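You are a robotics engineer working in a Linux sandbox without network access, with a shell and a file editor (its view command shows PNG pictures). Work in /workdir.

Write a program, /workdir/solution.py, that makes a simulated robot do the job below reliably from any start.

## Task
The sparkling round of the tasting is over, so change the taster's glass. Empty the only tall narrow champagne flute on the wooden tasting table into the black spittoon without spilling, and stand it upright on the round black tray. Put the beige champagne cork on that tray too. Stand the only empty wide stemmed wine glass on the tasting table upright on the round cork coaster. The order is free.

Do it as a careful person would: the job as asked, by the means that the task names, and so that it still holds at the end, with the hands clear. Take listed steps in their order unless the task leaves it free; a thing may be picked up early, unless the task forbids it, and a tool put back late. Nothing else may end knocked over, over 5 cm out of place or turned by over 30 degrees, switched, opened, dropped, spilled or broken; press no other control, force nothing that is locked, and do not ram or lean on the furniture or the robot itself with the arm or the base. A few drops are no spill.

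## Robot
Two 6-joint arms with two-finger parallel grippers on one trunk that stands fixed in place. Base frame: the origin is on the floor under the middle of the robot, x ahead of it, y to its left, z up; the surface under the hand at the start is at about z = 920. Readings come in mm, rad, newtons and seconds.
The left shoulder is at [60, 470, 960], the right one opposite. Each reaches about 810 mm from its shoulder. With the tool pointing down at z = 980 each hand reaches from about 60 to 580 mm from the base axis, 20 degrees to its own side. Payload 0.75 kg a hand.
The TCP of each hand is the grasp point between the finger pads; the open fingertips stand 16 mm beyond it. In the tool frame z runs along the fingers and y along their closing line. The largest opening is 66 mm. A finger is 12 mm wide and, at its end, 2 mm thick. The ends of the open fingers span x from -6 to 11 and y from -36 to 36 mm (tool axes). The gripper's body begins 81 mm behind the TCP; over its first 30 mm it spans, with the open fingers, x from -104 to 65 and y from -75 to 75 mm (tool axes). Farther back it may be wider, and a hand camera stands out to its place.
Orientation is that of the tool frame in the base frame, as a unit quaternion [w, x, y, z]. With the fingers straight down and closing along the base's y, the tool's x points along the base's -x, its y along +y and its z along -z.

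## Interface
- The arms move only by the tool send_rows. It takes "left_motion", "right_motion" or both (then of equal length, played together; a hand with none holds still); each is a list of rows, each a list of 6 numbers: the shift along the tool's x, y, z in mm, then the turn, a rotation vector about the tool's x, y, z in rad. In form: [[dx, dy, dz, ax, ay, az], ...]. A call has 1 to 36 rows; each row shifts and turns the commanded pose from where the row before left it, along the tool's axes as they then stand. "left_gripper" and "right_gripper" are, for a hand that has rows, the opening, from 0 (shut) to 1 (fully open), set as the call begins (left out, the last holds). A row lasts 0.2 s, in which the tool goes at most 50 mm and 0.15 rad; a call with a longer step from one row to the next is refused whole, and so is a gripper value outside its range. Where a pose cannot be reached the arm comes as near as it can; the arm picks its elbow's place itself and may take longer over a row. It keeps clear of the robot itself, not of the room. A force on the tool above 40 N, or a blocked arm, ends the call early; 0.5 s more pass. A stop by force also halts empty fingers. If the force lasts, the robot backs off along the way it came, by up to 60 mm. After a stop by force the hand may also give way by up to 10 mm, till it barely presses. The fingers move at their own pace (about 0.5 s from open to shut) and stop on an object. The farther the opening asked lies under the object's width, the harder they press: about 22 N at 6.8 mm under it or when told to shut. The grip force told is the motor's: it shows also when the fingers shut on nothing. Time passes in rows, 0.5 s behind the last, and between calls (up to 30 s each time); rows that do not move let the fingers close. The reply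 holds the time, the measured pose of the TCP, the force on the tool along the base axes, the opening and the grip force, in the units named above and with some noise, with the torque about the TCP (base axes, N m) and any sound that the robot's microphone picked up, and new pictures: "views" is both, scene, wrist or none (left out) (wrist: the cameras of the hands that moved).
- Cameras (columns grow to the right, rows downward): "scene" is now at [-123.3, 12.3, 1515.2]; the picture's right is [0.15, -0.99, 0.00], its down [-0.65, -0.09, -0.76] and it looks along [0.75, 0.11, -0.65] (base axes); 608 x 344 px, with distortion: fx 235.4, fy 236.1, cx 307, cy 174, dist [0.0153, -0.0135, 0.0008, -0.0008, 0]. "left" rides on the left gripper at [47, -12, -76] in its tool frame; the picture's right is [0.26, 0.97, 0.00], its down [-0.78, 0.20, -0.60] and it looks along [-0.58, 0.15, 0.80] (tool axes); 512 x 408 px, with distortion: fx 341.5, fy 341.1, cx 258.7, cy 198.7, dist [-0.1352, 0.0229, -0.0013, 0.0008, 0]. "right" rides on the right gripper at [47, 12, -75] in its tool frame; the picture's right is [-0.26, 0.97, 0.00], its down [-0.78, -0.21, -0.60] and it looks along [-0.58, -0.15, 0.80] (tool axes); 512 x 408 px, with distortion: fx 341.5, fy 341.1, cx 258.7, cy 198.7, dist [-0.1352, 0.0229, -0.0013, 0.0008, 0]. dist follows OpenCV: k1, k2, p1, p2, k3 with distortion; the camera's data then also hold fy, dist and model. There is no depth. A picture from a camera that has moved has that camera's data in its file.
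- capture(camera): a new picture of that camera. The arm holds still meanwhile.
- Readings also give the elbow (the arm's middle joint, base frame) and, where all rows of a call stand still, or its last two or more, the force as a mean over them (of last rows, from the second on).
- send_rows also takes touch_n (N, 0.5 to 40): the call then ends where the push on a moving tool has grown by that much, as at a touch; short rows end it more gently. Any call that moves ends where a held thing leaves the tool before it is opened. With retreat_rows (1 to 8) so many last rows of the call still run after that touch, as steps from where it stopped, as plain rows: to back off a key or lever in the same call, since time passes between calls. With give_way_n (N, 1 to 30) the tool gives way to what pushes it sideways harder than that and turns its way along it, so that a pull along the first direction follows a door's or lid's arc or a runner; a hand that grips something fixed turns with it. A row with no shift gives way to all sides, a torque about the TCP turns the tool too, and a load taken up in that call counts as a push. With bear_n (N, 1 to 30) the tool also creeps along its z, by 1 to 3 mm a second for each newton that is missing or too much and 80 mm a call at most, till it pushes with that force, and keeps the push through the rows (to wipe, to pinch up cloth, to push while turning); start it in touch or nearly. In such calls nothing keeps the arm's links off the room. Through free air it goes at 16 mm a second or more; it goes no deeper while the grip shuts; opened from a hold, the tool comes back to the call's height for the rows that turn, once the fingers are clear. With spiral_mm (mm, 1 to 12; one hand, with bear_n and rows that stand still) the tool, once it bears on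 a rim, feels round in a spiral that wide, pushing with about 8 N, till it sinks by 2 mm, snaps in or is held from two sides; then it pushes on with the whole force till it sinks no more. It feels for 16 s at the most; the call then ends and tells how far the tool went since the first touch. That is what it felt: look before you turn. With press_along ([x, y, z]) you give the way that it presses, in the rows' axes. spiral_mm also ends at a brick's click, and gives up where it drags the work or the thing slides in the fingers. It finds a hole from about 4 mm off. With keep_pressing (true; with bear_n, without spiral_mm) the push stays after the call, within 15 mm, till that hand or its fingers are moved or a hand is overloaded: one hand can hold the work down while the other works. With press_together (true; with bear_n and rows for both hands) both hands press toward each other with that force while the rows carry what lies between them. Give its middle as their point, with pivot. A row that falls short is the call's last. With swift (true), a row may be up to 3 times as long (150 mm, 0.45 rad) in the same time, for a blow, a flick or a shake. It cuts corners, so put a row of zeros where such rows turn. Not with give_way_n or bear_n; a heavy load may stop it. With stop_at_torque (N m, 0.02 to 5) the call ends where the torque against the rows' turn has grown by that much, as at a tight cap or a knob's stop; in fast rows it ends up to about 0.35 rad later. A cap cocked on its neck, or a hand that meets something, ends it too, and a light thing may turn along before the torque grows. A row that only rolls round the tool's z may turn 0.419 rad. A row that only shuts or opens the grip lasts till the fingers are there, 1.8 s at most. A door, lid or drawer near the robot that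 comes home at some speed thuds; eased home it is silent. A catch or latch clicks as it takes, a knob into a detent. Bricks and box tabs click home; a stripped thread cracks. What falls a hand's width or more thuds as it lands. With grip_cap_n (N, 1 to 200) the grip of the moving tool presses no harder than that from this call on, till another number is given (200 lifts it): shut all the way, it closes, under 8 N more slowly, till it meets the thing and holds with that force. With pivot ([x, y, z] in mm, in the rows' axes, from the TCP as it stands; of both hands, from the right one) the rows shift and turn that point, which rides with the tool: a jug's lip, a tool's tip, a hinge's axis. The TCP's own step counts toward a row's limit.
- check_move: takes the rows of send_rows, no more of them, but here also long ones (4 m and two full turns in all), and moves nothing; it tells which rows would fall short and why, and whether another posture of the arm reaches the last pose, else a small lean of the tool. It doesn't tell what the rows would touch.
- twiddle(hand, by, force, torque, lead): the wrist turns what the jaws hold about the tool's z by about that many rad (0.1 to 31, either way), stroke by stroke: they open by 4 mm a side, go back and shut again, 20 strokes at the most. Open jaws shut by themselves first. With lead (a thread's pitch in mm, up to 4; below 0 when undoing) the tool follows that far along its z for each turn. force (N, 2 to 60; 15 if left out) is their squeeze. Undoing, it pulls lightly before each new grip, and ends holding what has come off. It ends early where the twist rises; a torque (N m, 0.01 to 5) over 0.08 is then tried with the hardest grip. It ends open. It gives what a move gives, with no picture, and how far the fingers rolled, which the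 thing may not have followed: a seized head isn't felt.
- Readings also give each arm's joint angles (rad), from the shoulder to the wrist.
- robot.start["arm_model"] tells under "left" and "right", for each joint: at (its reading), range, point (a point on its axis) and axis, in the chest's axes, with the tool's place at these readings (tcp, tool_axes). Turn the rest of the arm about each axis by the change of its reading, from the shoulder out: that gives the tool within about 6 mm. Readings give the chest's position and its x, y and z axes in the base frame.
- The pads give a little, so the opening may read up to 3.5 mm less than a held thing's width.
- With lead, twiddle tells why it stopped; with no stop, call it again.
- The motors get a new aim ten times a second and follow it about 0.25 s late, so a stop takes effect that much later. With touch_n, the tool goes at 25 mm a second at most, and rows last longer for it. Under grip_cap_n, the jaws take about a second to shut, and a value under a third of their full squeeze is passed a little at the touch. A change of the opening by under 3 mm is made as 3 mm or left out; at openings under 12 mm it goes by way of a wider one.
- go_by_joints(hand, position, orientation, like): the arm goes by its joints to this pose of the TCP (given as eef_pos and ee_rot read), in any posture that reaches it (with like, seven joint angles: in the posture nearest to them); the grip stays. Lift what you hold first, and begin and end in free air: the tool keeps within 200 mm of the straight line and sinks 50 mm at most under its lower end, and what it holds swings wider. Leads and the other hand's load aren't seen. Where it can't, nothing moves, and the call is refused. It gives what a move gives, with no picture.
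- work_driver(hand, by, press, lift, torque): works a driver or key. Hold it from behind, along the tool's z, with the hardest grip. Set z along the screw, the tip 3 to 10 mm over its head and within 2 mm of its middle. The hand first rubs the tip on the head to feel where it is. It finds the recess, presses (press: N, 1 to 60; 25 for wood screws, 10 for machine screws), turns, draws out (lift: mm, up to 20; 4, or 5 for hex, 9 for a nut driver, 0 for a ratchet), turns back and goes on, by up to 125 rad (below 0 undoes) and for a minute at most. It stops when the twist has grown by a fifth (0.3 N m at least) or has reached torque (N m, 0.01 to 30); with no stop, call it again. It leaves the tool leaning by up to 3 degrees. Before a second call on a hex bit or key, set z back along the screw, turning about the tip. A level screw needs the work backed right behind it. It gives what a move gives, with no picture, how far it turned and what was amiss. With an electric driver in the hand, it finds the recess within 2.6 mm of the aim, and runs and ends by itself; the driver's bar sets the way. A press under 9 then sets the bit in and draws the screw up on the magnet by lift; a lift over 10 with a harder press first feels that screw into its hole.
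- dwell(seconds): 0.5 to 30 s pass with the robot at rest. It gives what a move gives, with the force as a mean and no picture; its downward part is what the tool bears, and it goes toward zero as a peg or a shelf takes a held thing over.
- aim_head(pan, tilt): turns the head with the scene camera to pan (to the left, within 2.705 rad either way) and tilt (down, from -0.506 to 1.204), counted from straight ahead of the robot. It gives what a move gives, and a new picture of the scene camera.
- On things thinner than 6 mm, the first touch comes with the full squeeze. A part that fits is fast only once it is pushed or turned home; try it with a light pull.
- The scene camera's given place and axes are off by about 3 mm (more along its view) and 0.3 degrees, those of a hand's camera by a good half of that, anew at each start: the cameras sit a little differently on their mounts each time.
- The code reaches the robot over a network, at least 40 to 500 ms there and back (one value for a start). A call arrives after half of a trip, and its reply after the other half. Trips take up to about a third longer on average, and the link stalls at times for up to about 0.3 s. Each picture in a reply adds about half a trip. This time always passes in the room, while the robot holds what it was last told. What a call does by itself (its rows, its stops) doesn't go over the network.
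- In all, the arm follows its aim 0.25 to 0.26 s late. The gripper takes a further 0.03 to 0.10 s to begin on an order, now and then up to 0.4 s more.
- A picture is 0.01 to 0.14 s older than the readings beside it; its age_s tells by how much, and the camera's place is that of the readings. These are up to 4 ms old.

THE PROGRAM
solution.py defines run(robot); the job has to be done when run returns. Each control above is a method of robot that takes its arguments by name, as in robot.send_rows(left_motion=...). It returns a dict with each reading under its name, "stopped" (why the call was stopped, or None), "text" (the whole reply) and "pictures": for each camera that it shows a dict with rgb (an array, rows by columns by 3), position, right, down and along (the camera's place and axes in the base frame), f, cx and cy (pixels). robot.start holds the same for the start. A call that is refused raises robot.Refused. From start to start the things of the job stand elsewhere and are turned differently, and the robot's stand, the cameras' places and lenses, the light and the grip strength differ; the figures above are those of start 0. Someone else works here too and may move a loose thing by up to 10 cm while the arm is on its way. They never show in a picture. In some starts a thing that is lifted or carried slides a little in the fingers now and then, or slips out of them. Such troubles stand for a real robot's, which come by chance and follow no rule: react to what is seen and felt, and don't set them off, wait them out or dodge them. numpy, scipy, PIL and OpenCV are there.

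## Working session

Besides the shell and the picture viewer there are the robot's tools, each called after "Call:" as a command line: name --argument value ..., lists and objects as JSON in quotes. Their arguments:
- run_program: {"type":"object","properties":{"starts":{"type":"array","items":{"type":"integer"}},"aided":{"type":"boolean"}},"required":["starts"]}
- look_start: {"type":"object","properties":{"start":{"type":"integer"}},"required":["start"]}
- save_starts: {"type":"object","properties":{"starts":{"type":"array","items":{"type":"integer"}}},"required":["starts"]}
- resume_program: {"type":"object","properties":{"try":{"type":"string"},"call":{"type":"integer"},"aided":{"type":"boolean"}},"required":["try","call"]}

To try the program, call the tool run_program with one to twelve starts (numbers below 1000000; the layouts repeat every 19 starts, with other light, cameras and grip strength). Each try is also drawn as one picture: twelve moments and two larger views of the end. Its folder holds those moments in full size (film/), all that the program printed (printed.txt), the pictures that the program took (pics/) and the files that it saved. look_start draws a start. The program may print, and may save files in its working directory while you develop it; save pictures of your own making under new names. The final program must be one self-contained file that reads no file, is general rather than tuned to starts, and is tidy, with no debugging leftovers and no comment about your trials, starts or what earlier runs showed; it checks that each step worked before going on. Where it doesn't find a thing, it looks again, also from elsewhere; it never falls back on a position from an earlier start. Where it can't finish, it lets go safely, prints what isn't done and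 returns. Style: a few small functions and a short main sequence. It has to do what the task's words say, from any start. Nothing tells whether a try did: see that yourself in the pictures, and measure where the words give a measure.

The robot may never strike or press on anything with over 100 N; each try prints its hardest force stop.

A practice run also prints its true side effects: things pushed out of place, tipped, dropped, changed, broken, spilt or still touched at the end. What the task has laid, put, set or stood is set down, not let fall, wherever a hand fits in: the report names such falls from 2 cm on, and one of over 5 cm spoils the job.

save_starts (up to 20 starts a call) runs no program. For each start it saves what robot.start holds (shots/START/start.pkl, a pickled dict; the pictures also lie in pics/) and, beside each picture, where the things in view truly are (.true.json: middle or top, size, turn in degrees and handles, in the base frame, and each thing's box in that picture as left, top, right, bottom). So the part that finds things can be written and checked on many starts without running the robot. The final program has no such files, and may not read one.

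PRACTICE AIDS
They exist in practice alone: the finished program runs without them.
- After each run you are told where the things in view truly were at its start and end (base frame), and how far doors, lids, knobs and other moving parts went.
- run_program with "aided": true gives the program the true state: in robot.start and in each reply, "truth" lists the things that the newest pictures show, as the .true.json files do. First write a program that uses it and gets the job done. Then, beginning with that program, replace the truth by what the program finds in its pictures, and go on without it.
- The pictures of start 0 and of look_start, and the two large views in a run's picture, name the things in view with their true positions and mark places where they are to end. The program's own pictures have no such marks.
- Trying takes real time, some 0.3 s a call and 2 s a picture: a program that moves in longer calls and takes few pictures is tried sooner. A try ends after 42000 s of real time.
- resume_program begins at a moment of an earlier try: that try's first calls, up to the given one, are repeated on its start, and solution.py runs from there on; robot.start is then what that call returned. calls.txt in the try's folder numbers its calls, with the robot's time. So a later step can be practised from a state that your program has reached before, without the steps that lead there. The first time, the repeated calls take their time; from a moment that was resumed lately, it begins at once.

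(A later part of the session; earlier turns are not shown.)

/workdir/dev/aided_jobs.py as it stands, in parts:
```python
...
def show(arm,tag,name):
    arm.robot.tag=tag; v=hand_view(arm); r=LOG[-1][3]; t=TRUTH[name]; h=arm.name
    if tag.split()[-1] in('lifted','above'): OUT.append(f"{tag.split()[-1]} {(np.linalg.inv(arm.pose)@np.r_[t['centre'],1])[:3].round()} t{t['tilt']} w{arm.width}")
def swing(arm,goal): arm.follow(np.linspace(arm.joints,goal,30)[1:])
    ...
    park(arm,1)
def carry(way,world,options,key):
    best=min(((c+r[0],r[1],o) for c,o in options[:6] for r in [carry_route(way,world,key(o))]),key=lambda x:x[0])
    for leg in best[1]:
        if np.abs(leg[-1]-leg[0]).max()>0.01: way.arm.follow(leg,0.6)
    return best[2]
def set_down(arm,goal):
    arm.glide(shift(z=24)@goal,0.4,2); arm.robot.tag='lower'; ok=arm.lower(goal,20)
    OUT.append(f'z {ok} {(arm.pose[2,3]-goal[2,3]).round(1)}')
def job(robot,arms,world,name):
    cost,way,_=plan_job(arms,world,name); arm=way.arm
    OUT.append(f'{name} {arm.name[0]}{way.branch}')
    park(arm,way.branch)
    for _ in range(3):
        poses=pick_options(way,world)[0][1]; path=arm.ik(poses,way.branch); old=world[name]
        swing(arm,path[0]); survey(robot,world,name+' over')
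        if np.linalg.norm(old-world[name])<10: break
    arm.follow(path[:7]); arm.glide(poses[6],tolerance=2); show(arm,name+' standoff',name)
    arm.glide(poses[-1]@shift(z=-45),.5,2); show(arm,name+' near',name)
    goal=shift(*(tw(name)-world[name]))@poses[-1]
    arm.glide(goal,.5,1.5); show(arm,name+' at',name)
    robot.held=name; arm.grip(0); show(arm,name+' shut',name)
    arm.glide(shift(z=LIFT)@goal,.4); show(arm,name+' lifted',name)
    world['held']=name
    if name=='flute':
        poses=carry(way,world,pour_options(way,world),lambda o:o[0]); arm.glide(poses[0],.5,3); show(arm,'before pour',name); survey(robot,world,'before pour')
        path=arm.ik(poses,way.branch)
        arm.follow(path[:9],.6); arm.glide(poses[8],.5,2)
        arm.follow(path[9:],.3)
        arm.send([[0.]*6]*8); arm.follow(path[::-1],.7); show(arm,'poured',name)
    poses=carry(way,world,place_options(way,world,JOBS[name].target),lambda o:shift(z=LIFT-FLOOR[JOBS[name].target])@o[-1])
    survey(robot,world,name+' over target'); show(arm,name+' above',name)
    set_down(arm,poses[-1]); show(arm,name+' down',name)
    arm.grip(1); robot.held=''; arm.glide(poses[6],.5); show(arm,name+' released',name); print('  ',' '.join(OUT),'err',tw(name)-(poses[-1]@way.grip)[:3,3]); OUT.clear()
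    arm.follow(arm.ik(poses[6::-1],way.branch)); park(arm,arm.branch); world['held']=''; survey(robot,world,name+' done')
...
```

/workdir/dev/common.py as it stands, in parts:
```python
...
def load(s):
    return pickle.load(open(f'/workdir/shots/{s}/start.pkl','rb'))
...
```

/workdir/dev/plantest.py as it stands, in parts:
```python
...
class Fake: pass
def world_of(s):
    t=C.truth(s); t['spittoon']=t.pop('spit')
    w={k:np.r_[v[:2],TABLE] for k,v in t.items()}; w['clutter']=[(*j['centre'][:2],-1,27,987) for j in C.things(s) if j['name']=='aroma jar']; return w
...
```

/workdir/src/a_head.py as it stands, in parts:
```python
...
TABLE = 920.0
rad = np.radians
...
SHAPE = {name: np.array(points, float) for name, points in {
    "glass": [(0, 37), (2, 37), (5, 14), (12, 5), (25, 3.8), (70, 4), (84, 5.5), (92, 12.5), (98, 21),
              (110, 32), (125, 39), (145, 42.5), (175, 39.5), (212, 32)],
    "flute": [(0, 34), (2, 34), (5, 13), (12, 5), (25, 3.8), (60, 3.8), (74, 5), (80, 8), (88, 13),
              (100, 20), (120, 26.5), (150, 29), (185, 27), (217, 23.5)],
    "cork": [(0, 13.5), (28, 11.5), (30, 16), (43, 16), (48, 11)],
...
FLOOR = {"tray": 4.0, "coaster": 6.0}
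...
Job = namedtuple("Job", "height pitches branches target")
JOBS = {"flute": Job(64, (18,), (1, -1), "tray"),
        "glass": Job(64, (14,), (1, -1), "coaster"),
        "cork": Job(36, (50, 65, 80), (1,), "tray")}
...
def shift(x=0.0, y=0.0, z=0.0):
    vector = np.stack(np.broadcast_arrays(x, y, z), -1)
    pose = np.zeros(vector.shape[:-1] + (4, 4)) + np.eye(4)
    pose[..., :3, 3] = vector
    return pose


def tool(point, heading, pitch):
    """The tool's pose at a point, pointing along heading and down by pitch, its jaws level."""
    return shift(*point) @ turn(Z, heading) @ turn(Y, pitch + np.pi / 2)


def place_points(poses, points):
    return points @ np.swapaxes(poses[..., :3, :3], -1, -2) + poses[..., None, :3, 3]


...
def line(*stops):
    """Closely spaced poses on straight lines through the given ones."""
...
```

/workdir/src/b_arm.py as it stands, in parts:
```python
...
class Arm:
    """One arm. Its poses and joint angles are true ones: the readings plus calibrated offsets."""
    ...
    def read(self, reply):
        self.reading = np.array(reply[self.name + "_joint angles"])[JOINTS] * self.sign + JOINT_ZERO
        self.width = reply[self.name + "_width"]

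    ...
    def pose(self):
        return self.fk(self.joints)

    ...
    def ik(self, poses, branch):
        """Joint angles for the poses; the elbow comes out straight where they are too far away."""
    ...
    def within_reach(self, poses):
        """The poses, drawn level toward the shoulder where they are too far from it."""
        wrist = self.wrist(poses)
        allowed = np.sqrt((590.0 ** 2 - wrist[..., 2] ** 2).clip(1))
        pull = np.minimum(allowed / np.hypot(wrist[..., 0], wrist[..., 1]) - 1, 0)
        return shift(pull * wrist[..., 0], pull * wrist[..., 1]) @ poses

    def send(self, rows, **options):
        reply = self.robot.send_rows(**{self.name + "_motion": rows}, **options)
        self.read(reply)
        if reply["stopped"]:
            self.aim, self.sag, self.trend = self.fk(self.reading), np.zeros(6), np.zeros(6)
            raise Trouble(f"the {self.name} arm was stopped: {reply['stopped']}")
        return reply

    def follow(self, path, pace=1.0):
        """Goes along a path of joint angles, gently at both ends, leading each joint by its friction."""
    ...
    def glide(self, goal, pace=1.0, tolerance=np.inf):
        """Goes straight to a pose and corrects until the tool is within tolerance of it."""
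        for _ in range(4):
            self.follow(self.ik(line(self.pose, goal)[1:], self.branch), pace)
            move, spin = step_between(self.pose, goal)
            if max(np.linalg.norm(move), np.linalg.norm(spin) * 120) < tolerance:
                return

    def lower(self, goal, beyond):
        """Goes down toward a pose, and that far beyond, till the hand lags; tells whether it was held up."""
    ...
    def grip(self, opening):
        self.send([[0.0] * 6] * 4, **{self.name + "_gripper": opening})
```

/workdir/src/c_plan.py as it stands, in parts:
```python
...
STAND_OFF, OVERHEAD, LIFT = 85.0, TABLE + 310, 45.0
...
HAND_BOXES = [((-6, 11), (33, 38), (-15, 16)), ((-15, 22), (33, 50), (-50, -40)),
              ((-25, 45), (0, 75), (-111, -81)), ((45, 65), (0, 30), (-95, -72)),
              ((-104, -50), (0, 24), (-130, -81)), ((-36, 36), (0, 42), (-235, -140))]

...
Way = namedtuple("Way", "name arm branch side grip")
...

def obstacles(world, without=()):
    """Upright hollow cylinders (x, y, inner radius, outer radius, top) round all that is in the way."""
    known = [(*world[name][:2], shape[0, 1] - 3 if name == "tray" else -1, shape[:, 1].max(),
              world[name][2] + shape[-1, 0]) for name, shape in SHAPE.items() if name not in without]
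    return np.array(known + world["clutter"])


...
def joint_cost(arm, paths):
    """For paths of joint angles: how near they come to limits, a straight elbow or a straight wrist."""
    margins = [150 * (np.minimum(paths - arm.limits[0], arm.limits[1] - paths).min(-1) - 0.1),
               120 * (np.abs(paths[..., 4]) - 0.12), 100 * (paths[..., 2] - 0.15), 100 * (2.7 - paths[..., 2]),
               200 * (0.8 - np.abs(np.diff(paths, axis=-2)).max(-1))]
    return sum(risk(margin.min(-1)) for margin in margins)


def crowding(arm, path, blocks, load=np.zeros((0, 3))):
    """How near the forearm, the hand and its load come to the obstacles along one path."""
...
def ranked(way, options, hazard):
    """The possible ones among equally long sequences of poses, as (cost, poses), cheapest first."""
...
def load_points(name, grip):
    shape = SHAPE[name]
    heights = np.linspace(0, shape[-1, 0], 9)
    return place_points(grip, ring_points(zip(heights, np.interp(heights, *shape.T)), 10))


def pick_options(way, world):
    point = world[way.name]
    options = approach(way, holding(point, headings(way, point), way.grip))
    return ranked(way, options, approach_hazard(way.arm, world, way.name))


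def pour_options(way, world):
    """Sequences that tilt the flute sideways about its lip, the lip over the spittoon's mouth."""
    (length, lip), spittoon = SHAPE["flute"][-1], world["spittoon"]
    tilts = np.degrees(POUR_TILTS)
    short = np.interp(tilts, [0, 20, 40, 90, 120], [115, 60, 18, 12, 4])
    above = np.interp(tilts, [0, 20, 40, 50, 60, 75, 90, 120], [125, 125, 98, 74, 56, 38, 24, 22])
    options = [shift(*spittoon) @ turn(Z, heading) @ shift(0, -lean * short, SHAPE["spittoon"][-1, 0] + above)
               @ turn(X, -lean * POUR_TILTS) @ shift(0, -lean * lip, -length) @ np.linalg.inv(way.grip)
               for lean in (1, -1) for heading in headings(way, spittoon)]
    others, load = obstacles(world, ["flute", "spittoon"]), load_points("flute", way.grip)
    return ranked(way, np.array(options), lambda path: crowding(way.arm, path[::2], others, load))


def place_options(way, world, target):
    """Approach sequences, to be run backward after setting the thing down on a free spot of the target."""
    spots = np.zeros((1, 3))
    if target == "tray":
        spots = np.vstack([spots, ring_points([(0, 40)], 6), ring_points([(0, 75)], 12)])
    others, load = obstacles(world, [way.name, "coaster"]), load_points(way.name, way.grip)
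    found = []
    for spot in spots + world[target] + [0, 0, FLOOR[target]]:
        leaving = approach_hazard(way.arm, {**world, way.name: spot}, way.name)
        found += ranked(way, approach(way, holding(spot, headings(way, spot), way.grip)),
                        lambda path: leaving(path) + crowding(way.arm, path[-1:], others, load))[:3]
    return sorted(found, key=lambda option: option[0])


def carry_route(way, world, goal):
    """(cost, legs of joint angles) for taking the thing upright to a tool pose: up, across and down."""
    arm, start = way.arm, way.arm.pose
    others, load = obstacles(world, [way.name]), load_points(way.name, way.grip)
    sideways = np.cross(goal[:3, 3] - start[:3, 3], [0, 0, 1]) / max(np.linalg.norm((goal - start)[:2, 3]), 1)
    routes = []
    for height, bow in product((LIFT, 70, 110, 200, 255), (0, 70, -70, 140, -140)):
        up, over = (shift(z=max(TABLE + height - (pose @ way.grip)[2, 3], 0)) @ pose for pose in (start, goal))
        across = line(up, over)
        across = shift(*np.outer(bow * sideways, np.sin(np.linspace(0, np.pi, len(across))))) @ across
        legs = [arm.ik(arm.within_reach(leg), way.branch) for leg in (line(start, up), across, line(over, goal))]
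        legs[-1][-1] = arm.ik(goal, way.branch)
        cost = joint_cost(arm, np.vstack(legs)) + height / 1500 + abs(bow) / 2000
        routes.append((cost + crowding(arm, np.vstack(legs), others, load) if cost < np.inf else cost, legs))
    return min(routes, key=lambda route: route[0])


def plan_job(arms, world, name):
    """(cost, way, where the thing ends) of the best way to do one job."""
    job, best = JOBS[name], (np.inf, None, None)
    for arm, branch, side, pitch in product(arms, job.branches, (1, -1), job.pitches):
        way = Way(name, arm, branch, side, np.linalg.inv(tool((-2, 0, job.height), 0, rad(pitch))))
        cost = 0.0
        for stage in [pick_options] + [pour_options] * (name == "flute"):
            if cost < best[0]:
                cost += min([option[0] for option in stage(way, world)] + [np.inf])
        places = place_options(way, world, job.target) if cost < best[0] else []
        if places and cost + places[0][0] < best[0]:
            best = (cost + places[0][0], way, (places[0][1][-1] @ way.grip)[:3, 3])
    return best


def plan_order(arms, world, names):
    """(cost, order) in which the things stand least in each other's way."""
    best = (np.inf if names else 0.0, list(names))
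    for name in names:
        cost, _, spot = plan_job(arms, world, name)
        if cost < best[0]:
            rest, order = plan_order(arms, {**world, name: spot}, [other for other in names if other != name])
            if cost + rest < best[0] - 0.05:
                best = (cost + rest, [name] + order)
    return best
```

```bash
cd /workdir; cat > dev/exp1.py <<'E'

np.set_printoptions(precision=1, suppress=True, linewidth=200)
import pickle
def run(robot):
    st=robot.start
    if 'arm_model' not in st: st['arm_model']=pickle.load(open('/workdir/shots/0/start.pkl','rb'))['arm_model']
    arm=Arm(robot,'left'); arm.offset=np.array([-0.01,0.0004,0.0004,0.0263,-0.0178,-0.0256])
    pics=[]
    def say(tag):
        r=arm.send([[0.]*6],views='scene' if not pics else 'none'); t=[t for t in r['truth'] if t['name']=='white wine glass'][0]; pics.append(1)
        print(tag,'pitch',np.degrees(np.arcsin(-arm.pose[2,2])).round(1),'h',(arm.pose[2,3]-TABLE).round(1),t['centre'],'tilt',t['tilt'],r['left_width'])
    P=arm.pose; hd=np.arctan2(P[1,2],P[0,2]); g=np.array([431,281,TABLE]); d=np.array([np.cos(hd),np.sin(hd),0])
    try:
        arm.grip(1); say('open'); arm.glide(P@shift(z=-60),.5,2)
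        for p in (20,):
            arm.glide(tool(g-55*d+[0,0,60],hd,rad(p)),.5,2); ok=arm.lower(tool(g-55*d+[0,0,40],hd,rad(p)),25); say(f'touch {ok}')
        arm.glide(tool(g-55*d+[0,0,60],hd,rad(24)),.5,2)
        for s in (-10,0,5,10,15,20):
            arm.glide(tool(g+s*d+[0,0,44],hd,rad(24)),.4,1.5); say(f'in {s}')
    except Trouble as e: print(e)
E
cat src/a_head.py src/b_arm.py dev/exp1.py > solution.py
```

```text
(no output)
```

Call:
resume_program --try "011_start100" --call 129 --aided true

```text
start 100: the program ran to its end; ended at 334 s after 37 calls; force stops 0; side effects: white glass is still touched; picture: runs/014_start100/film.png
truly, at the start (base frame, mm): champagne flute middle [418.0, 26.0, 1028.0], turned -110.0 degrees; spittoon middle [586.0, 116.0, 1003.0], turned -14.0 degrees; round tray middle [473.0, -188.0, 932.0], turned -90.0 degrees; champagne cork middle [292.0, 34.0, 944.0], turned 84.0 degrees; white wine glass middle [430.0, 283.0, 1026.0], turned 106.0 degrees; coaster middle [358.0, 146.0, 923.0], turned -88.0 degrees; jar lid middle [566.0, 489.0, 981.0], turned -92.0 degrees; jar lid middle [564.0, 411.0, 981.0], turned -94.0 degrees; jar lid middle [564.0, 567.0, 981.0], turned -101.0 degrees; aroma jar middle [566.0, 489.0, 952.0], turned -92.0 degrees; jar lid middle [560.0, 333.0, 981.0], turned -87.0 degrees; aroma jar middle [564.0, 411.0, 952.0], turned -94.0 degrees; dark chocolate middle [559.0, -457.0, 933.0], turned -157.0 degrees; aroma jar middle [564.0, 567.0, 952.0], turned -101.0 degrees; dark chocolate middle [571.0, -427.0, 933.0], turned 109.0 degrees; aroma jar middle [560.0, 333.0, 952.0], turned -87.0 degrees
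truly, at the end (base frame, mm): champagne flute middle [407.0, -151.0, 1032.0], turned -115.0 degrees; spittoon middle [586.0, 116.0, 1003.0], turned -14.0 degrees; round tray middle [473.0, -188.0, 932.0], turned -90.0 degrees; white wine glass middle [438.0, 284.0, 1029.0], turned 106.0 degrees; coaster middle [358.0, 146.0, 923.0], turned -88.0 degrees; aroma jar middle [562.0, 255.0, 952.0], turned -96.0 degrees; jar lid middle [562.0, 255.0, 981.0], turned -96.0 degrees; aroma jar middle [560.0, 333.0, 952.0], turned -87.0 degrees; jar lid middle [560.0, 333.0, 981.0], turned -87.0 degrees; aroma jar middle [564.0, 411.0, 952.0], turned -94.0 degrees; jar lid middle [564.0, 411.0, 981.0], turned -94.0 degrees; left table drawer middle [465.0, 332.0, 799.0], slid to 0.0 (shut 0.0, open 340.0); aroma jar middle [566.0, 489.0, 952.0], turned -92.0 degrees; jar lid middle [566.0, 489.0, 981.0], turned -92.0 degrees; aroma jar middle [564.0, 567.0, 952.0], turned -101.0 degrees; jar lid middle [564.0, 567.0, 981.0], turned -101.0 degrees
truly, parts that move: left table drawer slides from 0 (shut) to 340 (open) mm: 0 at the start, 0 to 0 on the way, 0 at the end
open pitch 14.5 h 62.8 [431.0, 281.0, 1026.0] tilt 0 66.1
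touch True pitch 19.7 h 32.4 [431.0, 281.0, 1026.0] tilt 0 66.1
in -10 pitch 24.3 h 44.5 [431.0, 281.0, 1026.0] tilt 0 66.1
in 0 pitch 24.0 h 44.2 [431.0, 281.0, 1026.0] tilt 0 66.1
in 5 pitch 23.9 h 44.2 [431.0, 281.0, 1026.0] tilt 0 66.1
in 10 pitch 23.9 h 44.9 [432.0, 282.0, 1026.0] tilt 1 66.1
in 15 pitch 24.1 h 44.1 [435.0, 282.0, 1027.0] tilt 2 66.1
in 20 pitch 24.2 h 44.0 [438.0, 284.0, 1029.0] tilt 4 66.1
```

```bash
cd /workdir; python - <<'E'
def sub(f,a,b):
    s=open(f).read(); assert a in s,(f,a); open(f,'w').write(s.replace(a,b))
sub('src/a_head.py','Job(64, (18,)','Job(128, (2, 10, 20)')
sub('src/a_head.py','Job(64, (14,)','Job(42, (23,)')
sub('src/c_plan.py','((45, 65), (0, 30), (-95, -72))','((45, 65), (0, 30), (-111, -81))')
sub('src/c_plan.py','(-130, -81))','(-130, -96))')
sub('src/c_plan.py','''    others, load = obstacles(world, ["flute", "spittoon"]), load_points("flute", way.grip)
    return ranked(way, np.array(options), lambda path: crowding(way.arm, path[::2], others, load))''','''    others, load = obstacles(world, ["flute", "spittoon"]), load_points("flute", way.grip)
    return ranked(way, np.array(options), lambda path: crowding(way.arm, path[::2], others, load)
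                  + crowding(way.arm, path, [cylinder(world, "spittoon")]))''')
sub('src/c_plan.py','''def obstacles(world, without=()):
    """Upright hollow cylinders (x, y, inner radius, outer radius, top) round all that is in the way."""
    known = [(*world[name][:2], shape[0, 1] - 3 if name == "tray" else -1, shape[:, 1].max(),
              world[name][2] + shape[-1, 0]) for name, shape in SHAPE.items() if name not in without]
    return np.array(known + world["clutter"])''','''def cylinder(world, name):
    """The upright hollow cylinder (x, y, inner radius, outer radius, top) round a thing."""
    (x, y, z), shape = world[name], SHAPE[name]
    return x, y, shape[0, 1] - 3 if name == "tray" else -1, shape[:, 1].max(), z + shape[-1, 0]


def obstacles(world, without=()):
    return np.array([cylinder(world, name) for name in SHAPE if name not in without] + world["clutter"])''')
sub('dev/aided_jobs.py','shift(z=24)@goal','shift(z=36)@goal')
E
cd dev; cat plantest.py; python plantest.py
```

```text
import sys,time; sys.path.insert(0,'/workdir/dev')
import common as C
exec(''.join(open(f'/workdir/src/{f}.py').read() for f in ('a_head','b_arm','c_plan')))
class Fake: pass
def world_of(s):
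    t=C.truth(s); t['spittoon']=t.pop('spit')
    w={k:np.r_[v[:2],TABLE] for k,v in t.items()}; w['clutter']=[(*j['centre'][:2],-1,27,987) for j in C.things(s) if j['name']=='aroma jar']; return w
if __name__=='__main__':
  for s in map(int,sys.argv[1:]) if sys.argv[1:] else range(19):
    r=Fake(); r.start=C.load(s); arms=[Arm(r,'left'),Arm(r,'right')]
    w=world_of(s); t0=time.time()
    c,order=plan_order(arms,w,list(JOBS)); out=f'{s} {c:.2f} {time.time()-t0:.0f}s'
    for n in order:
        c,way,spot=plan_job(arms,w,n)
        if way is None: out+=f' | {n} NONE'; continue
        arm=way.arm
        pk=pick_options(way,w)[0]; pl=place_options(way,w,JOBS[n].target)[0]
        arm.reading=arm.ik(shift(z=45)@pk[1][-1],way.branch); out+=f' | {n} {arm.name[0]} b{way.branch} s{way.side} pick {pk[0]:.2f}'
        if n=='flute':
            po=pour_options(way,w)[0]; out+=f' c{carry_route(way,w,po[1][0])[0]:.2f} pour {po[0]:.2f}'; arm.reading=arm.ik(po[1][0],way.branch)
        out+=f' c{carry_route(way,w,shift(z=45)@pl[1][-1])[0]:.2f} place {pl[0]:.2f}'
        w[n]=spot
    print(out,flush=True)
0 1.06 6s | flute l b-1 s1 pick 0.02 c0.11 pour 0.71 c0.14 place 0.09 | glass l b1 s1 pick 0.06 c0.09 place 0.07 | cork r b1 s-1 pick 0.02 c0.06 place 0.08
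1 1.37 4s | glass l b1 s-1 pick 0.06 c0.06 place 0.07 | cork r b1 s-1 pick 0.06 c0.11 place 0.05 | flute l b-1 s1 pick 0.19 cinf pour 0.82 cinf place 0.12
2 0.96 6s | cork l b1 s1 pick 0.01 c0.08 place 0.05 | flute l b-1 s1 pick 0.02 c0.13 pour 0.64 c0.13 place 0.08 | glass l b1 s1 pick 0.06 c0.05 place 0.11
3 0.89 7s | flute r b1 s-1 pick 0.01 c0.16 pour 0.64 c0.08 place 0.03 | glass l b1 s1 pick 0.06 c0.05 place 0.06 | cork r b1 s-1 pick 0.01 c0.06 place 0.08
4 1.10 6s | cork r b1 s-1 pick 0.02 c0.07 place 0.05 | flute l b-1 s-1 pick 0.05 c0.28 pour 0.66 c0.34 place 0.15 | glass l b1 s1 pick 0.06 c0.05 place 0.12
5 0.92 5s | cork r b1 s-1 pick 0.02 c0.10 place 0.01 | flute l b-1 s1 pick 0.01 c0.09 pour 0.64 c0.11 place 0.13 | glass l b1 s1 pick 0.06 c0.05 place 0.06
6 0.96 8s | flute r b1 s-1 pick 0.01 c0.13 pour 0.64 c0.09 place 0.05 | glass l b1 s1 pick 0.06 c0.04 place 0.06 | cork r b1 s-1 pick 0.05 c0.07 place 0.09
7 1.00 6s | flute l b-1 s1 pick 0.03 c0.13 pour 0.64 c0.10 place 0.09 | glass l b1 s1 pick 0.06 c0.05 place 0.07 | cork r b1 s1 pick 0.02 c0.10 place 0.10
8 0.91 8s | flute r b1 s-1 pick 0.01 c0.14 pour 0.66 c0.10 place 0.03 | glass l b1 s1 pick 0.06 c0.05 place 0.06 | cork r b1 s-1 pick 0.00 c0.06 place 0.08
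9 0.94 9s | flute r b1 s-1 pick 0.01 c0.11 pour 0.64 c0.08 place 0.03 | glass l b1 s1 pick 0.06 c0.04 place 0.06 | cork r b1 s-1 pick 0.06 c0.06 place 0.09
10 1.18 4s | flute l b-1 s1 pick 0.02 c0.13 pour 0.64 c0.09 place 0.03 | cork l b1 s-1 pick 0.07 c0.18 place 0.26 | glass l b1 s-1 pick 0.10 c0.06 place 0.06
11 0.91 8s | flute r b1 s-1 pick 0.02 c0.17 pour 0.64 c0.08 place 0.03 | glass l b1 s1 pick 0.07 c0.05 place 0.07 | cork r b1 s-1 pick 0.01 c0.06 place 0.08
12 1.02 7s | cork r b1 s-1 pick 0.02 c0.06 place 0.04 | flute l b-1 s1 pick 0.01 c0.13 pour 0.64 c0.19 place 0.18 | glass l b1 s1 pick 0.06 c0.05 place 0.06
13 0.91 8s | cork r b1 s-1 pick 0.07 c0.06 place 0.01 | flute r b1 s-1 pick 0.01 c0.13 pour 0.64 c0.16 place 0.07 | glass l b1 s1 pick 0.06 c0.05 place 0.06
14 1.09 5s | flute l b-1 s1 pick 0.04 c0.13 pour 0.64 c0.10 place 0.05 | glass l b1 s1 pick 0.07 c0.08 place 0.11 | cork r b1 s1 pick 0.05 c0.11 place 0.12
15 1.04 6s | flute l b-1 s1 pick 0.03 c0.13 pour 0.66 c0.13 place 0.10 | glass l b1 s1 pick 0.07 c0.10 place 0.07 | cork r b1 s-1 pick 0.01 c0.06 place 0.10
16 1.00 6s | cork l b1 s1 pick 0.00 c0.13 place 0.06 | flute l b-1 s1 pick 0.03 c0.14 pour 0.65 c0.13 place 0.07 | glass l b1 s1 pick 0.06 c0.05 place 0.12
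17 1.21 6s | cork r b1 s-1 pick 0.07 c0.14 place 0.05 | flute l b-1 s1 pick 0.02 c0.16 pour 0.73 c0.22 place 0.18 | glass l b1 s1 pick 0.06 c0.05 place 0.12
18 0.90 8s | flute r b1 s1 pick 0.03 c0.07 pour 0.63 c0.13 place 0.03 | glass l b1 s1 pick 0.06 c0.05 place 0.06 | cork r b1 s1 pick 0.00 c0.06 place 0.09
```

```bash
cd /workdir/dev; cat > t2.py <<'E'
from plantest import *
np.set_printoptions(precision=1,suppress=True,linewidth=200)
for s in (3,1):
    r=Fake(); r.start=C.load(s); arms=[Arm(r,'left'),Arm(r,'right')]; w=world_of(s)
    if s==1:
        for n in ('glass','cork'): w[n]=plan_job(arms,w,n)[2]
    c,way,spot=plan_job(arms,w,'flute'); po=pour_options(way,w); P=po[0][1]
    print(np.degrees(np.arcsin(-P[0][2,2])),{k:v for k,v in w.items() if k!='clutter'})
    pts=place_points(P,HAND_POINTS)-w['spittoon']; rr=np.hypot(pts[...,0],pts[...,1]); d=np.hypot((rr-69).clip(0),(pts[...,2]-167).clip(0))
    if s==3:
        for t in range(0,25,2): i=d[t].argmin(); print(t*5,d[t,i].round(),HAND_POINTS[i],rr[t,i].round(),(pts[t,i,2]-167).round())
    else:
        arm=way.arm; pk=pick_options(way,w)[0]; arm.reading=arm.ik(shift(z=45)@pk[1][-1],way.branch); print(np.degrees(arm.reading))
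        for c,P in po[:8]: print(round(c,2),(P[0]@way.grip)[:3,3],np.degrees(arm.ik(P[0],way.branch)),carry_route(way,w,P[0])[0])
E
python t2.py
```

```text
1.9999999999999993 {'flute': array([337.,  57., 920.]), 'tray': array([ 496., -255.,  920.]), 'cork': array([361., -44., 920.]), 'glass': array([425., 258., 920.]), 'coaster': array([290., 190., 920.]), 'spittoon': array([505.,  25., 920.])}
0 33.0 [ 22.  50. -40.] 98.0 15.0
10 25.0 [ 22.  50. -40.] 91.0 12.0
20 20.0 [ 22.  50. -40.] 84.0 13.0
30 14.0 [ 22.  50. -40.] 83.0 3.0
40 11.0 [  3.5  50.  -40. ] 70.0 11.0
50 7.0 [-15.  50. -40.] 69.0 7.0
60 8.0 [-15.  50. -40.] 77.0 -3.0
70 15.0 [-15.  50. -40.] 84.0 -6.0
80 21.0 [-15.  50. -40.] 90.0 -5.0
90 25.0 [-15.  50. -40.] 94.0 -2.0
100 28.0 [-15.  50. -40.] 95.0 10.0
110 30.0 [-104.   24.  -96.] 95.0 16.0
120 29.0 [-104.   24.  -96.] 95.0 12.0
1.9999999999999993 {'flute': array([395., 118., 920.]), 'tray': array([ 560., -107.,  920.]), 'cork': array([ 600., -107.,  924.]), 'glass': array([349., 230., 926.]), 'coaster': array([349., 230., 920.]), 'spittoon': array([612., 205., 920.])}
[-70.4 -64.   90.8 -86.3 -78.4  63.1]
0.82 [671.9 329.9 995. ] [ -7.  -60.8  79.7  49.5 -24.9 -46. ] inf
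0.95 [658.6 335.4 995. ] [ -9.3 -64.2  84.8  29.9 -21.2 -27.8] inf
1.18 [644.7 339.6 995. ] [-12.  -67.1  89.    4.7 -20.   -4.4] inf
```

```bash
cd /workdir; python - <<'E'
def sub(f,a,b):
    s=open(f).read(); assert a in s,(f,a); open(f,'w').write(s.replace(a,b))
sub('src/c_plan.py','[125, 125, 98, 74, 56, 38, 24, 22]','[125, 125, 106, 84, 65, 42, 24, 22]')
s=open('src/c_plan.py').read()
a=s.index('def carry_route'); b=s.index('def plan_order')
s=s[:a]+'''def carry_route(way, world, start, goal):
    """(cost, legs of joint angles) for taking the thing upright between two tool poses: up, across, down."""
    arm, others, load = way.arm, obstacles(world, [way.name]), load_points(way.name, way.grip)
    sideways = np.cross(goal[:3, 3] - start[:3, 3], [0, 0, 1]) / max(np.linalg.norm((goal - start)[:2, 3]), 1)
    best = (np.inf, None)
    for height, bow in product((LIFT, 70, 110, 200, 255), (0, 70, -70, 140, -140)):
        cost = height / 1500 + abs(bow) / 2000
        if cost > best[0]:
            continue
        up, over = (shift(z=max(TABLE + height - (pose @ way.grip)[2, 3], 0)) @ pose for pose in (start, goal))
        across = line(up, over)
        across = shift(*np.outer(bow * sideways, np.sin(np.linspace(0, np.pi, len(across))))) @ across
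        legs = [arm.ik(arm.within_reach(leg), way.branch) for leg in (line(start, up), across, line(over, goal))]
        legs[-1][-1] = arm.ik(goal, way.branch)
        cost += joint_cost(arm, np.vstack(legs))
        if cost < best[0]:
            best = min(best, (cost + crowding(arm, np.vstack(legs), others, load), legs), key=lambda route: route[0])
    return best


def best_carry(way, world, start, options, entry):
    """(cost, legs, poses) of the option that is best together with the route to its entry pose."""
    best = (np.inf, None, None)
    for cost, poses in options[:6]:
        if cost + 0.15 < best[0]:
            extra, legs = carry_route(way, world, start, entry(poses))
            best = min(best, (cost + extra, legs, poses), key=lambda choice: choice[0])
    return best


def plan_pour(way, world, start):
    return best_carry(way, world, start, pour_options(way, world), lambda poses: poses[0])


def plan_place(way, world, start):
    return best_carry(way, world, start, place_options(way, world), lambda poses: shift(z=LIFT) @ poses[-1])


def plan_job(arms, world, name, pouring):
    """(cost, way, where the thing ends) of the best way to do one job."""
    job, best = JOBS[name], (np.inf, None, None)
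    for arm, branch, side, pitch in product(arms, job.branches, (1, -1), job.pitches):
        way = Way(name, arm, branch, side, np.linalg.inv(tool((-2, 0, job.height), 0, rad(pitch))))
        cost, poses = (pick_options(way, world) + [(np.inf, None)])[0]
        start = shift(z=LIFT) @ poses[-1] if cost < np.inf else None
        for stage in [plan_pour] * (pouring and name == "flute") + [plan_place]:
            if cost < best[0]:
                extra, _, poses = stage(way, world, start)
                cost, start = cost + extra, poses[0] if extra < np.inf else None
        if cost < best[0]:
            best = (cost, way, (poses[-1] @ way.grip)[:3, 3])
    return best


'''+s[b:]
s=s.replace('def place_options(way, world, target):','def place_options(way, world):').replace('''    spots = np.zeros((1, 3))
''','''    target, spots = JOBS[way.name].target, np.zeros((1, 3))
''')
s=s.replace('def plan_order(arms, world, names):','def plan_order(arms, world, names, pouring):').replace('plan_job(arms, world, name)\n','plan_job(arms, world, name, pouring)\n').replace('''            rest, order = plan_order(arms, {**world, name: spot}, [other for other in names if other != name])
''','''            others = [other for other in names if other != name]
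            rest, order = plan_order(arms, {**world, name: spot}, others, pouring)
''')
open('src/c_plan.py','w').write(s)
s=open('dev/plantest.py').read()
a=s.index('    c,order=plan_order')
s=s[:a]+'''    c,order=plan_order(arms,w,list(JOBS),True); out=f'{s} {c:.2f} {time.time()-t0:.0f}s'
    for n in order:
        c,way,spot=plan_job(arms,w,n,True)
        if way is None: out+=f' | {n} NONE'; continue
        out+=f' | {n} {way.arm.name[0]}{way.branch} s{way.side} p{np.degrees(np.arcsin(-way.grip[2,2])):.0f} {c:.2f}'; w[n]=spot
    print(out,flush=True)
'''
open('dev/plantest.py','w').write(s)
s=open('dev/aided_jobs.py').read()
a=s.index('def carry'); b=s.index('def set_down')
s=s[:a]+'''def carry(way,world,stage):
    cost,legs,poses=stage(way,world,way.arm.pose)
    for leg in legs:
        if np.abs(leg[-1]-leg[0]).max()>0.01: way.arm.follow(leg,0.6)
    return poses
'''+s[b:]
s=s.replace('plan_job(arms,world,name)','plan_job(arms,world,name,True)').replace('list(JOBS))','list(JOBS),True)').replace('carry(way,world,pour_options(way,world),lambda o:o[0])','carry(way,world,plan_pour)').replace("carry(way,world,place_options(way,world,JOBS[name].target),lambda o:shift(z=LIFT-FLOOR[JOBS[name].target])@o[-1])","carry(way,world,plan_place)").replace("in('lifted','above')","in('shut','lifted','above')")
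open('dev/aided_jobs.py','w').write(s)
E
cd dev; export OMP_NUM_THREADS=1 OPENBLAS_NUM_THREADS=1; (python plantest.py 0 1 2 3 4 5 6 7 8 9 > /tmp/p1 2>&1 & python plantest.py 10 11 12 13 14 15 16 17 18 > /tmp/p2 2>&1; wait); cat /tmp/p1 /tmp/p2
```

```text
0 1.19 13s | flute l-1 s1 p2 0.80 | glass l1 s1 p23 0.22 | cork r1 s-1 p50 0.17
1 1.58 5s | flute l-1 s1 p2 1.14 | glass l1 s-1 p23 0.17 | cork r1 s1 p50 0.27
2 1.09 16s | cork l1 s1 p50 0.14 | flute l-1 s1 p2 0.73 | glass l1 s-1 p23 0.22
3 0.97 14s | flute r1 s-1 p2 0.65 | glass l1 s1 p23 0.17 | cork r1 s-1 p50 0.15
4 1.48 12s | cork r1 s-1 p50 0.13 | flute l-1 s-1 p2 1.13 | glass l1 s1 p23 0.22
5 1.01 10s | cork r1 s-1 p50 0.12 | flute l-1 s1 p2 0.72 | glass l1 s1 p23 0.16
6 1.03 15s | flute r1 s1 p2 0.63 | glass l1 s1 p23 0.16 | cork r1 s1 p50 0.24
7 1.12 11s | flute l-1 s1 p2 0.73 | glass l1 s1 p23 0.18 | cork r1 s1 p50 0.22
8 0.98 13s | flute r1 s-1 p2 0.67 | glass l1 s1 p23 0.17 | cork r1 s-1 p50 0.14
9 0.97 12s | flute r1 s-1 p2 0.60 | glass l1 s1 p23 0.16 | cork r1 s-1 p50 0.21
10 1.37 11s | flute l-1 s1 p2 0.65 | cork l1 s-1 p50 0.51 | glass l1 s1 p23 0.21
11 0.99 15s | flute r1 s-1 p2 0.66 | glass l1 s-1 p23 0.19 | cork r1 s-1 p50 0.14
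12 1.17 15s | cork r1 s-1 p50 0.12 | flute l-1 s1 p2 0.88 | glass l1 s-1 p23 0.18
13 1.04 12s | flute r1 s1 p2 0.65 | glass l1 s1 p23 0.16 | cork r1 s-1 p50 0.23
14 1.23 11s | flute l-1 s1 p2 0.70 | glass l1 s1 p23 0.25 | cork r1 s1 p50 0.28
15 1.20 11s | flute l-1 s1 p2 0.79 | glass l1 s1 p23 0.24 | cork r1 s-1 p50 0.17
16 1.15 11s | flute l-1 s1 p2 0.74 | glass l1 s-1 p23 0.24 | cork l1 s1 p50 0.18
17 1.40 17s | cork l1 s1 p50 0.23 | flute l-1 s1 p2 0.94 | glass l1 s1 p23 0.23
18 0.94 13s | flute r1 s1 p2 0.62 | glass l1 s1 p23 0.16 | cork r1 s1 p50 0.15
```

```bash
cd /workdir; cat src/{a_head,b_arm,c_plan,d_view}.py dev/aided_jobs.py > solution.py; python -c "import solution"
```

```text
(no output)
```

Call:
run_program --starts '[102,1,107,108]' --aided true

```text
start 102: the program ran to its end; ended at 320 s after 157 calls; force stops 0; side effects: none; picture: runs/015_start102/film.png
truly, at the start (base frame, mm): champagne flute middle [432.0, 103.0, 1028.0], turned 38.0 degrees; spittoon middle [598.0, 128.0, 1003.0], turned 89.0 degrees; round tray middle [527.0, -141.0, 932.0], turned 171.0 degrees; champagne cork middle [307.0, 26.0, 944.0], turned 118.0 degrees; white wine glass middle [431.0, 289.0, 1026.0], turned 82.0 degrees; coaster middle [305.0, 226.0, 923.0], turned -4.0 degrees; jar lid middle [564.0, 441.0, 981.0], turned -94.0 degrees; jar lid middle [566.0, 519.0, 981.0], turned -92.0 degrees; jar lid middle [560.0, 363.0, 981.0], turned -87.0 degrees; aroma jar middle [564.0, 441.0, 952.0], turned -94.0 degrees; jar lid middle [564.0, 597.0, 981.0], turned -101.0 degrees; aroma jar middle [566.0, 519.0, 952.0], turned -92.0 degrees; dark chocolate middle [559.0, -427.0, 933.0], turned -157.0 degrees; aroma jar middle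 [560.0, 363.0, 952.0], turned -87.0 degrees; dark chocolate middle [571.0, -397.0, 933.0], turned 109.0 degrees; aroma jar middle [564.0, 597.0, 952.0], turned -101.0 degrees
truly, at the end (base frame, mm): champagne flute middle [509.0, -106.0, 1032.0], turned 28.0 degrees; spittoon middle [598.0, 128.0, 1003.0], turned 89.0 degrees; round tray middle [527.0, -140.0, 932.0], turned 171.0 degrees; champagne cork middle [483.0, -205.0, 948.0], turned 102.0 degrees; white wine glass middle [304.0, 226.0, 1032.0], turned 71.0 degrees; coaster middle [306.0, 226.0, 923.0], turned -4.0 degrees; jar lid middle [564.0, 441.0, 981.0], turned -94.0 degrees; jar lid middle [566.0, 519.0, 981.0], turned -92.0 degrees; jar lid middle [560.0, 363.0, 981.0], turned -87.0 degrees; jar lid middle [564.0, 597.0, 981.0], turned -101.0 degrees; dark chocolate middle [559.0, -427.0, 933.0], turned -157.0 degrees; aroma jar middle [564.0, 441.0, 952.0], turned -94.0 degrees; aroma jar middle [566.0, 519.0, 952.0], turned -92.0 degrees; dark chocolate middle [571.0, -397.0, 933.0], turned 109.0 degrees; dark chocolate middle [589.0, -439.0, 933.0], turned -66.0 degrees; aroma jar middle [560.0, 363.0, 952.0], turned -87.0 degrees
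truly, parts that move: right table drawer slides from 0 (shut) to 340 (open) mm: 0 at the start, 0 to 0 on the way, 0 at the end; left table drawer slides from 0 (shut) to 340 (open) mm: 0 at the start, 0 to 0 on the way, 0 at the end
   flute l-1 shut [18.  1.  2.] t0 w53.6 lifted [18.  2.  2.] t1 w53.6 above [15.  4.  2.] t1 w52.4 z True -4.0 err [1.  0.4 0. ]
   glass l1 shut [-59.   4. -24.] t0 w7.1 lifted [-60.   5. -24.] t0 w7.1 above [-60.   2. -27.] t0 w7.1 z True -1.1 err [-1.  0.  0.]
   cork r1 shut [ 7. 11. 10.] t6 w28.8 lifted [ 7. 10. 11.] t6 w28.8 above [10.  8. 10.] t5 w28.8 z True 2.5 err [-6.5  1.   0. ]

start 1: the program ran to its end; ended at 381 s after 165 calls; force stops 0; side effects: none; picture: runs/015_start1/film.png
truly, at the start (base frame, mm): champagne flute middle [395.0, 118.0, 1028.0], turned -114.0 degrees; spittoon middle [612.0, 205.0, 1003.0], turned 174.0 degrees; round tray middle [560.0, -107.0, 932.0], turned -9.0 degrees; champagne cork middle [305.0, 75.0, 944.0], turned -68.0 degrees; white wine glass middle [459.0, 271.0, 1026.0], turned -1.0 degrees; coaster middle [349.0, 230.0, 923.0], turned -90.0 degrees; jar lid middle [582.0, 489.0, 981.0], turned -94.0 degrees; jar lid middle [579.0, 411.0, 981.0], turned -87.0 degrees; jar lid middle [585.0, 567.0, 981.0], turned -92.0 degrees; aroma jar middle [582.0, 489.0, 952.0], turned -94.0 degrees; aroma jar middle [579.0, 411.0, 952.0], turned -87.0 degrees; jar lid middle [581.0, 333.0, 981.0], turned -96.0 degrees; aroma jar middle [585.0, 567.0, 952.0], turned -92.0 degrees; dark chocolate middle [578.0, -379.0, 933.0], turned -157.0 degrees; jar lid middle [583.0, 645.0, 981.0], turned -101.0 degrees; aroma jar middle [581.0, 333.0, 952.0], turned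 -96.0 degrees
truly, at the end (base frame, mm): champagne flute middle [538.0, -73.0, 1032.0], turned -120.0 degrees; spittoon middle [612.0, 205.0, 1003.0], turned 174.0 degrees; round tray middle [560.0, -107.0, 932.0], turned -10.0 degrees; champagne cork middle [524.0, -171.0, 948.0], turned -106.0 degrees; white wine glass middle [344.0, 225.0, 1032.0], turned -23.0 degrees; coaster middle [349.0, 230.0, 923.0], turned -90.0 degrees; jar lid middle [582.0, 489.0, 981.0], turned -94.0 degrees; jar lid middle [579.0, 411.0, 981.0], turned -87.0 degrees; jar lid middle [585.0, 567.0, 981.0], turned -92.0 degrees; jar lid middle [581.0, 333.0, 981.0], turned -96.0 degrees; aroma jar middle [582.0, 489.0, 952.0], turned -94.0 degrees; aroma jar middle [579.0, 411.0, 952.0], turned -87.0 degrees; dark chocolate middle [578.0, -379.0, 933.0], turned -157.0 degrees; jar lid middle [583.0, 645.0, 981.0], turned -101.0 degrees; aroma jar middle [585.0, 567.0, 952.0], turned -92.0 degrees; dark chocolate middle [608.0, -391.0, 933.0], turned -66.0 degrees
truly, parts that move: right table drawer slides from 0 (shut) to 340 (open) mm: 0 at the start, 0 to 0 on the way, 0 at the end; left table drawer slides from 0 (shut) to 340 (open) mm: 0 at the start, 0 to 0 on the way, 0 at the end
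   flute l-1 shut [19. -3.  4.] t2 w53.0 lifted [19. -5.  3.] t3 w53.0 above [18. -6.  4.] t3 w53.0 z True 0.1 err [-2.   0.4  0. ]
   glass l1 shut [-61.  -6. -22.] t1 w7.1 lifted [-61.  -7. -22.] t0 w7.1 above [-62.  -5. -20.] t0 w7.1 z True -0.1 err [-5. -5.  0.]
   cork r1 shut [ 6. -2.  9.] t0 w28.2 lifted [ 5. -1. 10.] t0 w28.2 above [ 4. -1.  9.] t0 w28.2 z True -3.5 err [1.5 1.  0. ]

start 107: the program ran to its end; ended at 350 s after 157 calls; force stops 0; side effects: none; picture: runs/015_start107/film.png
truly, at the start (base frame, mm): champagne flute middle [430.0, 105.0, 1028.0], turned 59.0 degrees; spittoon middle [598.0, 156.0, 1003.0], turned 85.0 degrees; round tray middle [496.0, -116.0, 932.0], turned 176.0 degrees; champagne cork middle [282.0, 56.0, 944.0], turned 122.0 degrees; white wine glass middle [412.0, 386.0, 1026.0], turned 132.0 degrees; coaster middle [309.0, 214.0, 923.0], turned 171.0 degrees; jar lid middle [564.0, 485.0, 981.0], turned -94.0 degrees; jar lid middle [560.0, 407.0, 981.0], turned -87.0 degrees; jar lid middle [566.0, 563.0, 981.0], turned -92.0 degrees; aroma jar middle [564.0, 485.0, 952.0], turned -94.0 degrees; aroma jar middle [560.0, 407.0, 952.0], turned -87.0 degrees; jar lid middle [562.0, 329.0, 981.0], turned -96.0 degrees; aroma jar middle [566.0, 563.0, 952.0], turned -92.0 degrees; dark chocolate middle [559.0, -383.0, 933.0], turned -157.0 degrees; jar lid middle [564.0, 641.0, 981.0], turned -101.0 degrees; aroma jar middle [562.0, 329.0, 952.0], turned -96.0 degrees
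truly, at the end (base frame, mm): champagne flute middle [531.0, -52.0, 1033.0], turned 37.0 degrees; spittoon middle [598.0, 156.0, 1003.0], turned 85.0 degrees; round tray middle [496.0, -116.0, 932.0], turned 176.0 degrees; champagne cork middle [493.0, -116.0, 948.0], turned 88.0 degrees; white wine glass middle [309.0, 214.0, 1032.0], turned 96.0 degrees; coaster middle [309.0, 213.0, 923.0], turned 171.0 degrees; jar lid middle [564.0, 485.0, 981.0], turned -94.0 degrees; jar lid middle [560.0, 407.0, 981.0], turned -87.0 degrees; jar lid middle [566.0, 563.0, 981.0], turned -92.0 degrees; jar lid middle [562.0, 329.0, 981.0], turned -96.0 degrees; aroma jar middle [564.0, 485.0, 952.0], turned -94.0 degrees; aroma jar middle [560.0, 407.0, 952.0], turned -87.0 degrees; jar lid middle [564.0, 641.0, 981.0], turned -101.0 degrees; aroma jar middle [566.0, 563.0, 952.0], turned -92.0 degrees; dark chocolate middle [559.0, -383.0, 933.0], turned -157.0 degrees; aroma jar middle [564.0, 641.0, 952.0], turned -101.0 degrees
truly, parts that move: right table drawer slides from 0 (shut) to 340 (open) mm: 0 at the start, 0 to 0 on the way, 0 at the end; left table drawer slides from 0 (shut) to 340 (open) mm: 0 at the start, 0 to 0 on the way, 0 at the end
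   cork r1 shut [ 8.  6. 10.] t0 w28.1 lifted [7. 5. 9.] t0 w28.1 above [11.  1. 11.] t0 w28.1 z True 1.7 err [-3.  0.  0.]
   flute l-1 shut [18. -2.  3.] t2 w52.4 lifted [20. -3.  3.] t2 w52.4 above [22. -4.  3.] t3 w52.1 z True 36.4 err [-2.5 -1.   0. ]
   glass l1 shut [-60.  -2. -24.] t0 w5.4 lifted [-60.  -2. -24.] t1 w5.4 above [-60.  -2. -23.] t1 w5.4 z True -0.3 err [0. 0. 0.]

start 108: the program ran to its end; ended at 322 s after 160 calls; force stops 0; side effects: flute tipped; spilled 74 ml or g; bar tray was pushed out of place; something was spilt; picture: runs/015_start108/film.png
truly, at the start (base frame, mm): champagne flute middle [321.0, -26.0, 1028.0], turned 11.0 degrees; spittoon middle [534.0, 53.0, 1003.0], turned 139.0 degrees; round tray middle [473.0, -241.0, 932.0], turned -90.0 degrees; champagne cork middle [288.0, -176.0, 944.0], turned 151.0 degrees; white wine glass middle [382.0, 249.0, 1026.0], turned 145.0 degrees; coaster middle [320.0, 97.0, 923.0], turned -162.0 degrees; jar lid middle [564.0, 514.0, 981.0], turned -101.0 degrees; jar lid middle [566.0, 436.0, 981.0], turned -92.0 degrees; jar lid middle [564.0, 358.0, 981.0], turned -94.0 degrees; aroma jar middle [564.0, 514.0, 952.0], turned -101.0 degrees; aroma jar middle [566.0, 436.0, 952.0], turned -92.0 degrees; dark chocolate middle [559.0, -510.0, 933.0], turned -157.0 degrees; dark chocolate middle [571.0, -480.0, 933.0], turned 109.0 degrees; aroma jar middle [564.0, 358.0, 952.0], turned -94.0 degrees; small dish middle [580.0, -501.0, 930.0], turned -90.0 degrees; jar lid middle [560.0, 280.0, 981.0], turned -87.0 degrees
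truly, at the end (base frame, mm): champagne flute middle [449.0, -154.0, 954.0], turned 0.0 degrees; spittoon middle [534.0, 53.0, 1003.0], turned 140.0 degrees; round tray middle [449.0, -170.0, 932.0], turned -100.0 degrees; champagne cork middle [399.0, -198.0, 948.0], turned 167.0 degrees; white wine glass middle [328.0, 126.0, 1032.0], turned 130.0 degrees; coaster middle [329.0, 123.0, 923.0], turned -146.0 degrees; right table drawer middle [464.0, -428.0, 799.0], slid to 0.0 (shut 0.0, open 340.0); dark chocolate middle [571.0, -480.0, 933.0], turned 109.0 degrees; jar lid middle [566.0, 436.0, 981.0], turned -92.0 degrees; jar lid middle [564.0, 514.0, 981.0], turned -101.0 degrees; dark chocolate middle [559.0, -510.0, 933.0], turned -157.0 degrees; jar lid middle [564.0, 358.0, 981.0], turned -94.0 degrees; small dish middle [580.0, -501.0, 930.0], turned -90.0 degrees; dark chocolate middle [601.0, -492.0, 933.0], turned 23.0 degrees; aroma jar middle [566.0, 436.0, 952.0], turned -92.0 degrees; aroma jar middle [564.0, 514.0, 952.0], turned -101.0 degrees
truly, parts that move: right table drawer slides from 0 (shut) to 340 (open) mm: 0 at the start, 0 to 0 on the way, 0 at the end; left table drawer slides from 0 (shut) to 340 (open) mm: 0 at the start, 0 to 0 on the way, 0 at the end
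EVENT 35 flute near flute [321.0, -26.0, 1028.0] [314.0, -17.0, 1030.0] 3
EVENT 44 flute lifted coaster [320.0, 97.0, 923.0] [327.0, 125.0, 923.0] 0
EVENT 56 poured tray [473.0, -241.0, 932.0] [477.0, -252.0, 932.0] 0
EVENT 57 poured tray [477.0, -252.0, 932.0] [467.0, -233.0, 932.0] 0
EVENT 60 flute above tray [467.0, -233.0, 932.0] [459.0, -205.0, 932.0] 0
   flute r1 shut [17.  8. 13.] t6 w52.3 lifted [18.  7. 14.] t4 w52.3 above [65. 14. 55.] t44 w48.5 z False -21.3 err [ -7.   52.4 -13. ]
   glass l1 shut [-60.   2. -24.] t0 w7.0 lifted [-59.   0. -24.] t0 w7.0 above [-58.   1. -22.] t1 w7.0 z True 1.6 err [1. 1. 0.]
TROUBLE 159 lower ['cork r1', 'shut [5. 2. 9.] t0 w28.4', 'lifted [ 4.  1. 10.] t0 w28.4', 'above [ 3.  3. 10.] t1 w28.4'] the right arm was stopped: stopped in row 3 (right hand): the held thing left the tool; the commanded pose is now the measured one
{'name': 'champagne cork', 'centre': [399.0, -198.0, 948.0], 'size': [32.0, 32.0, 48.0], 'yaw': 167.0, 'tilt': 0, 'foot_top_z': [924.0, 972.0]}
```

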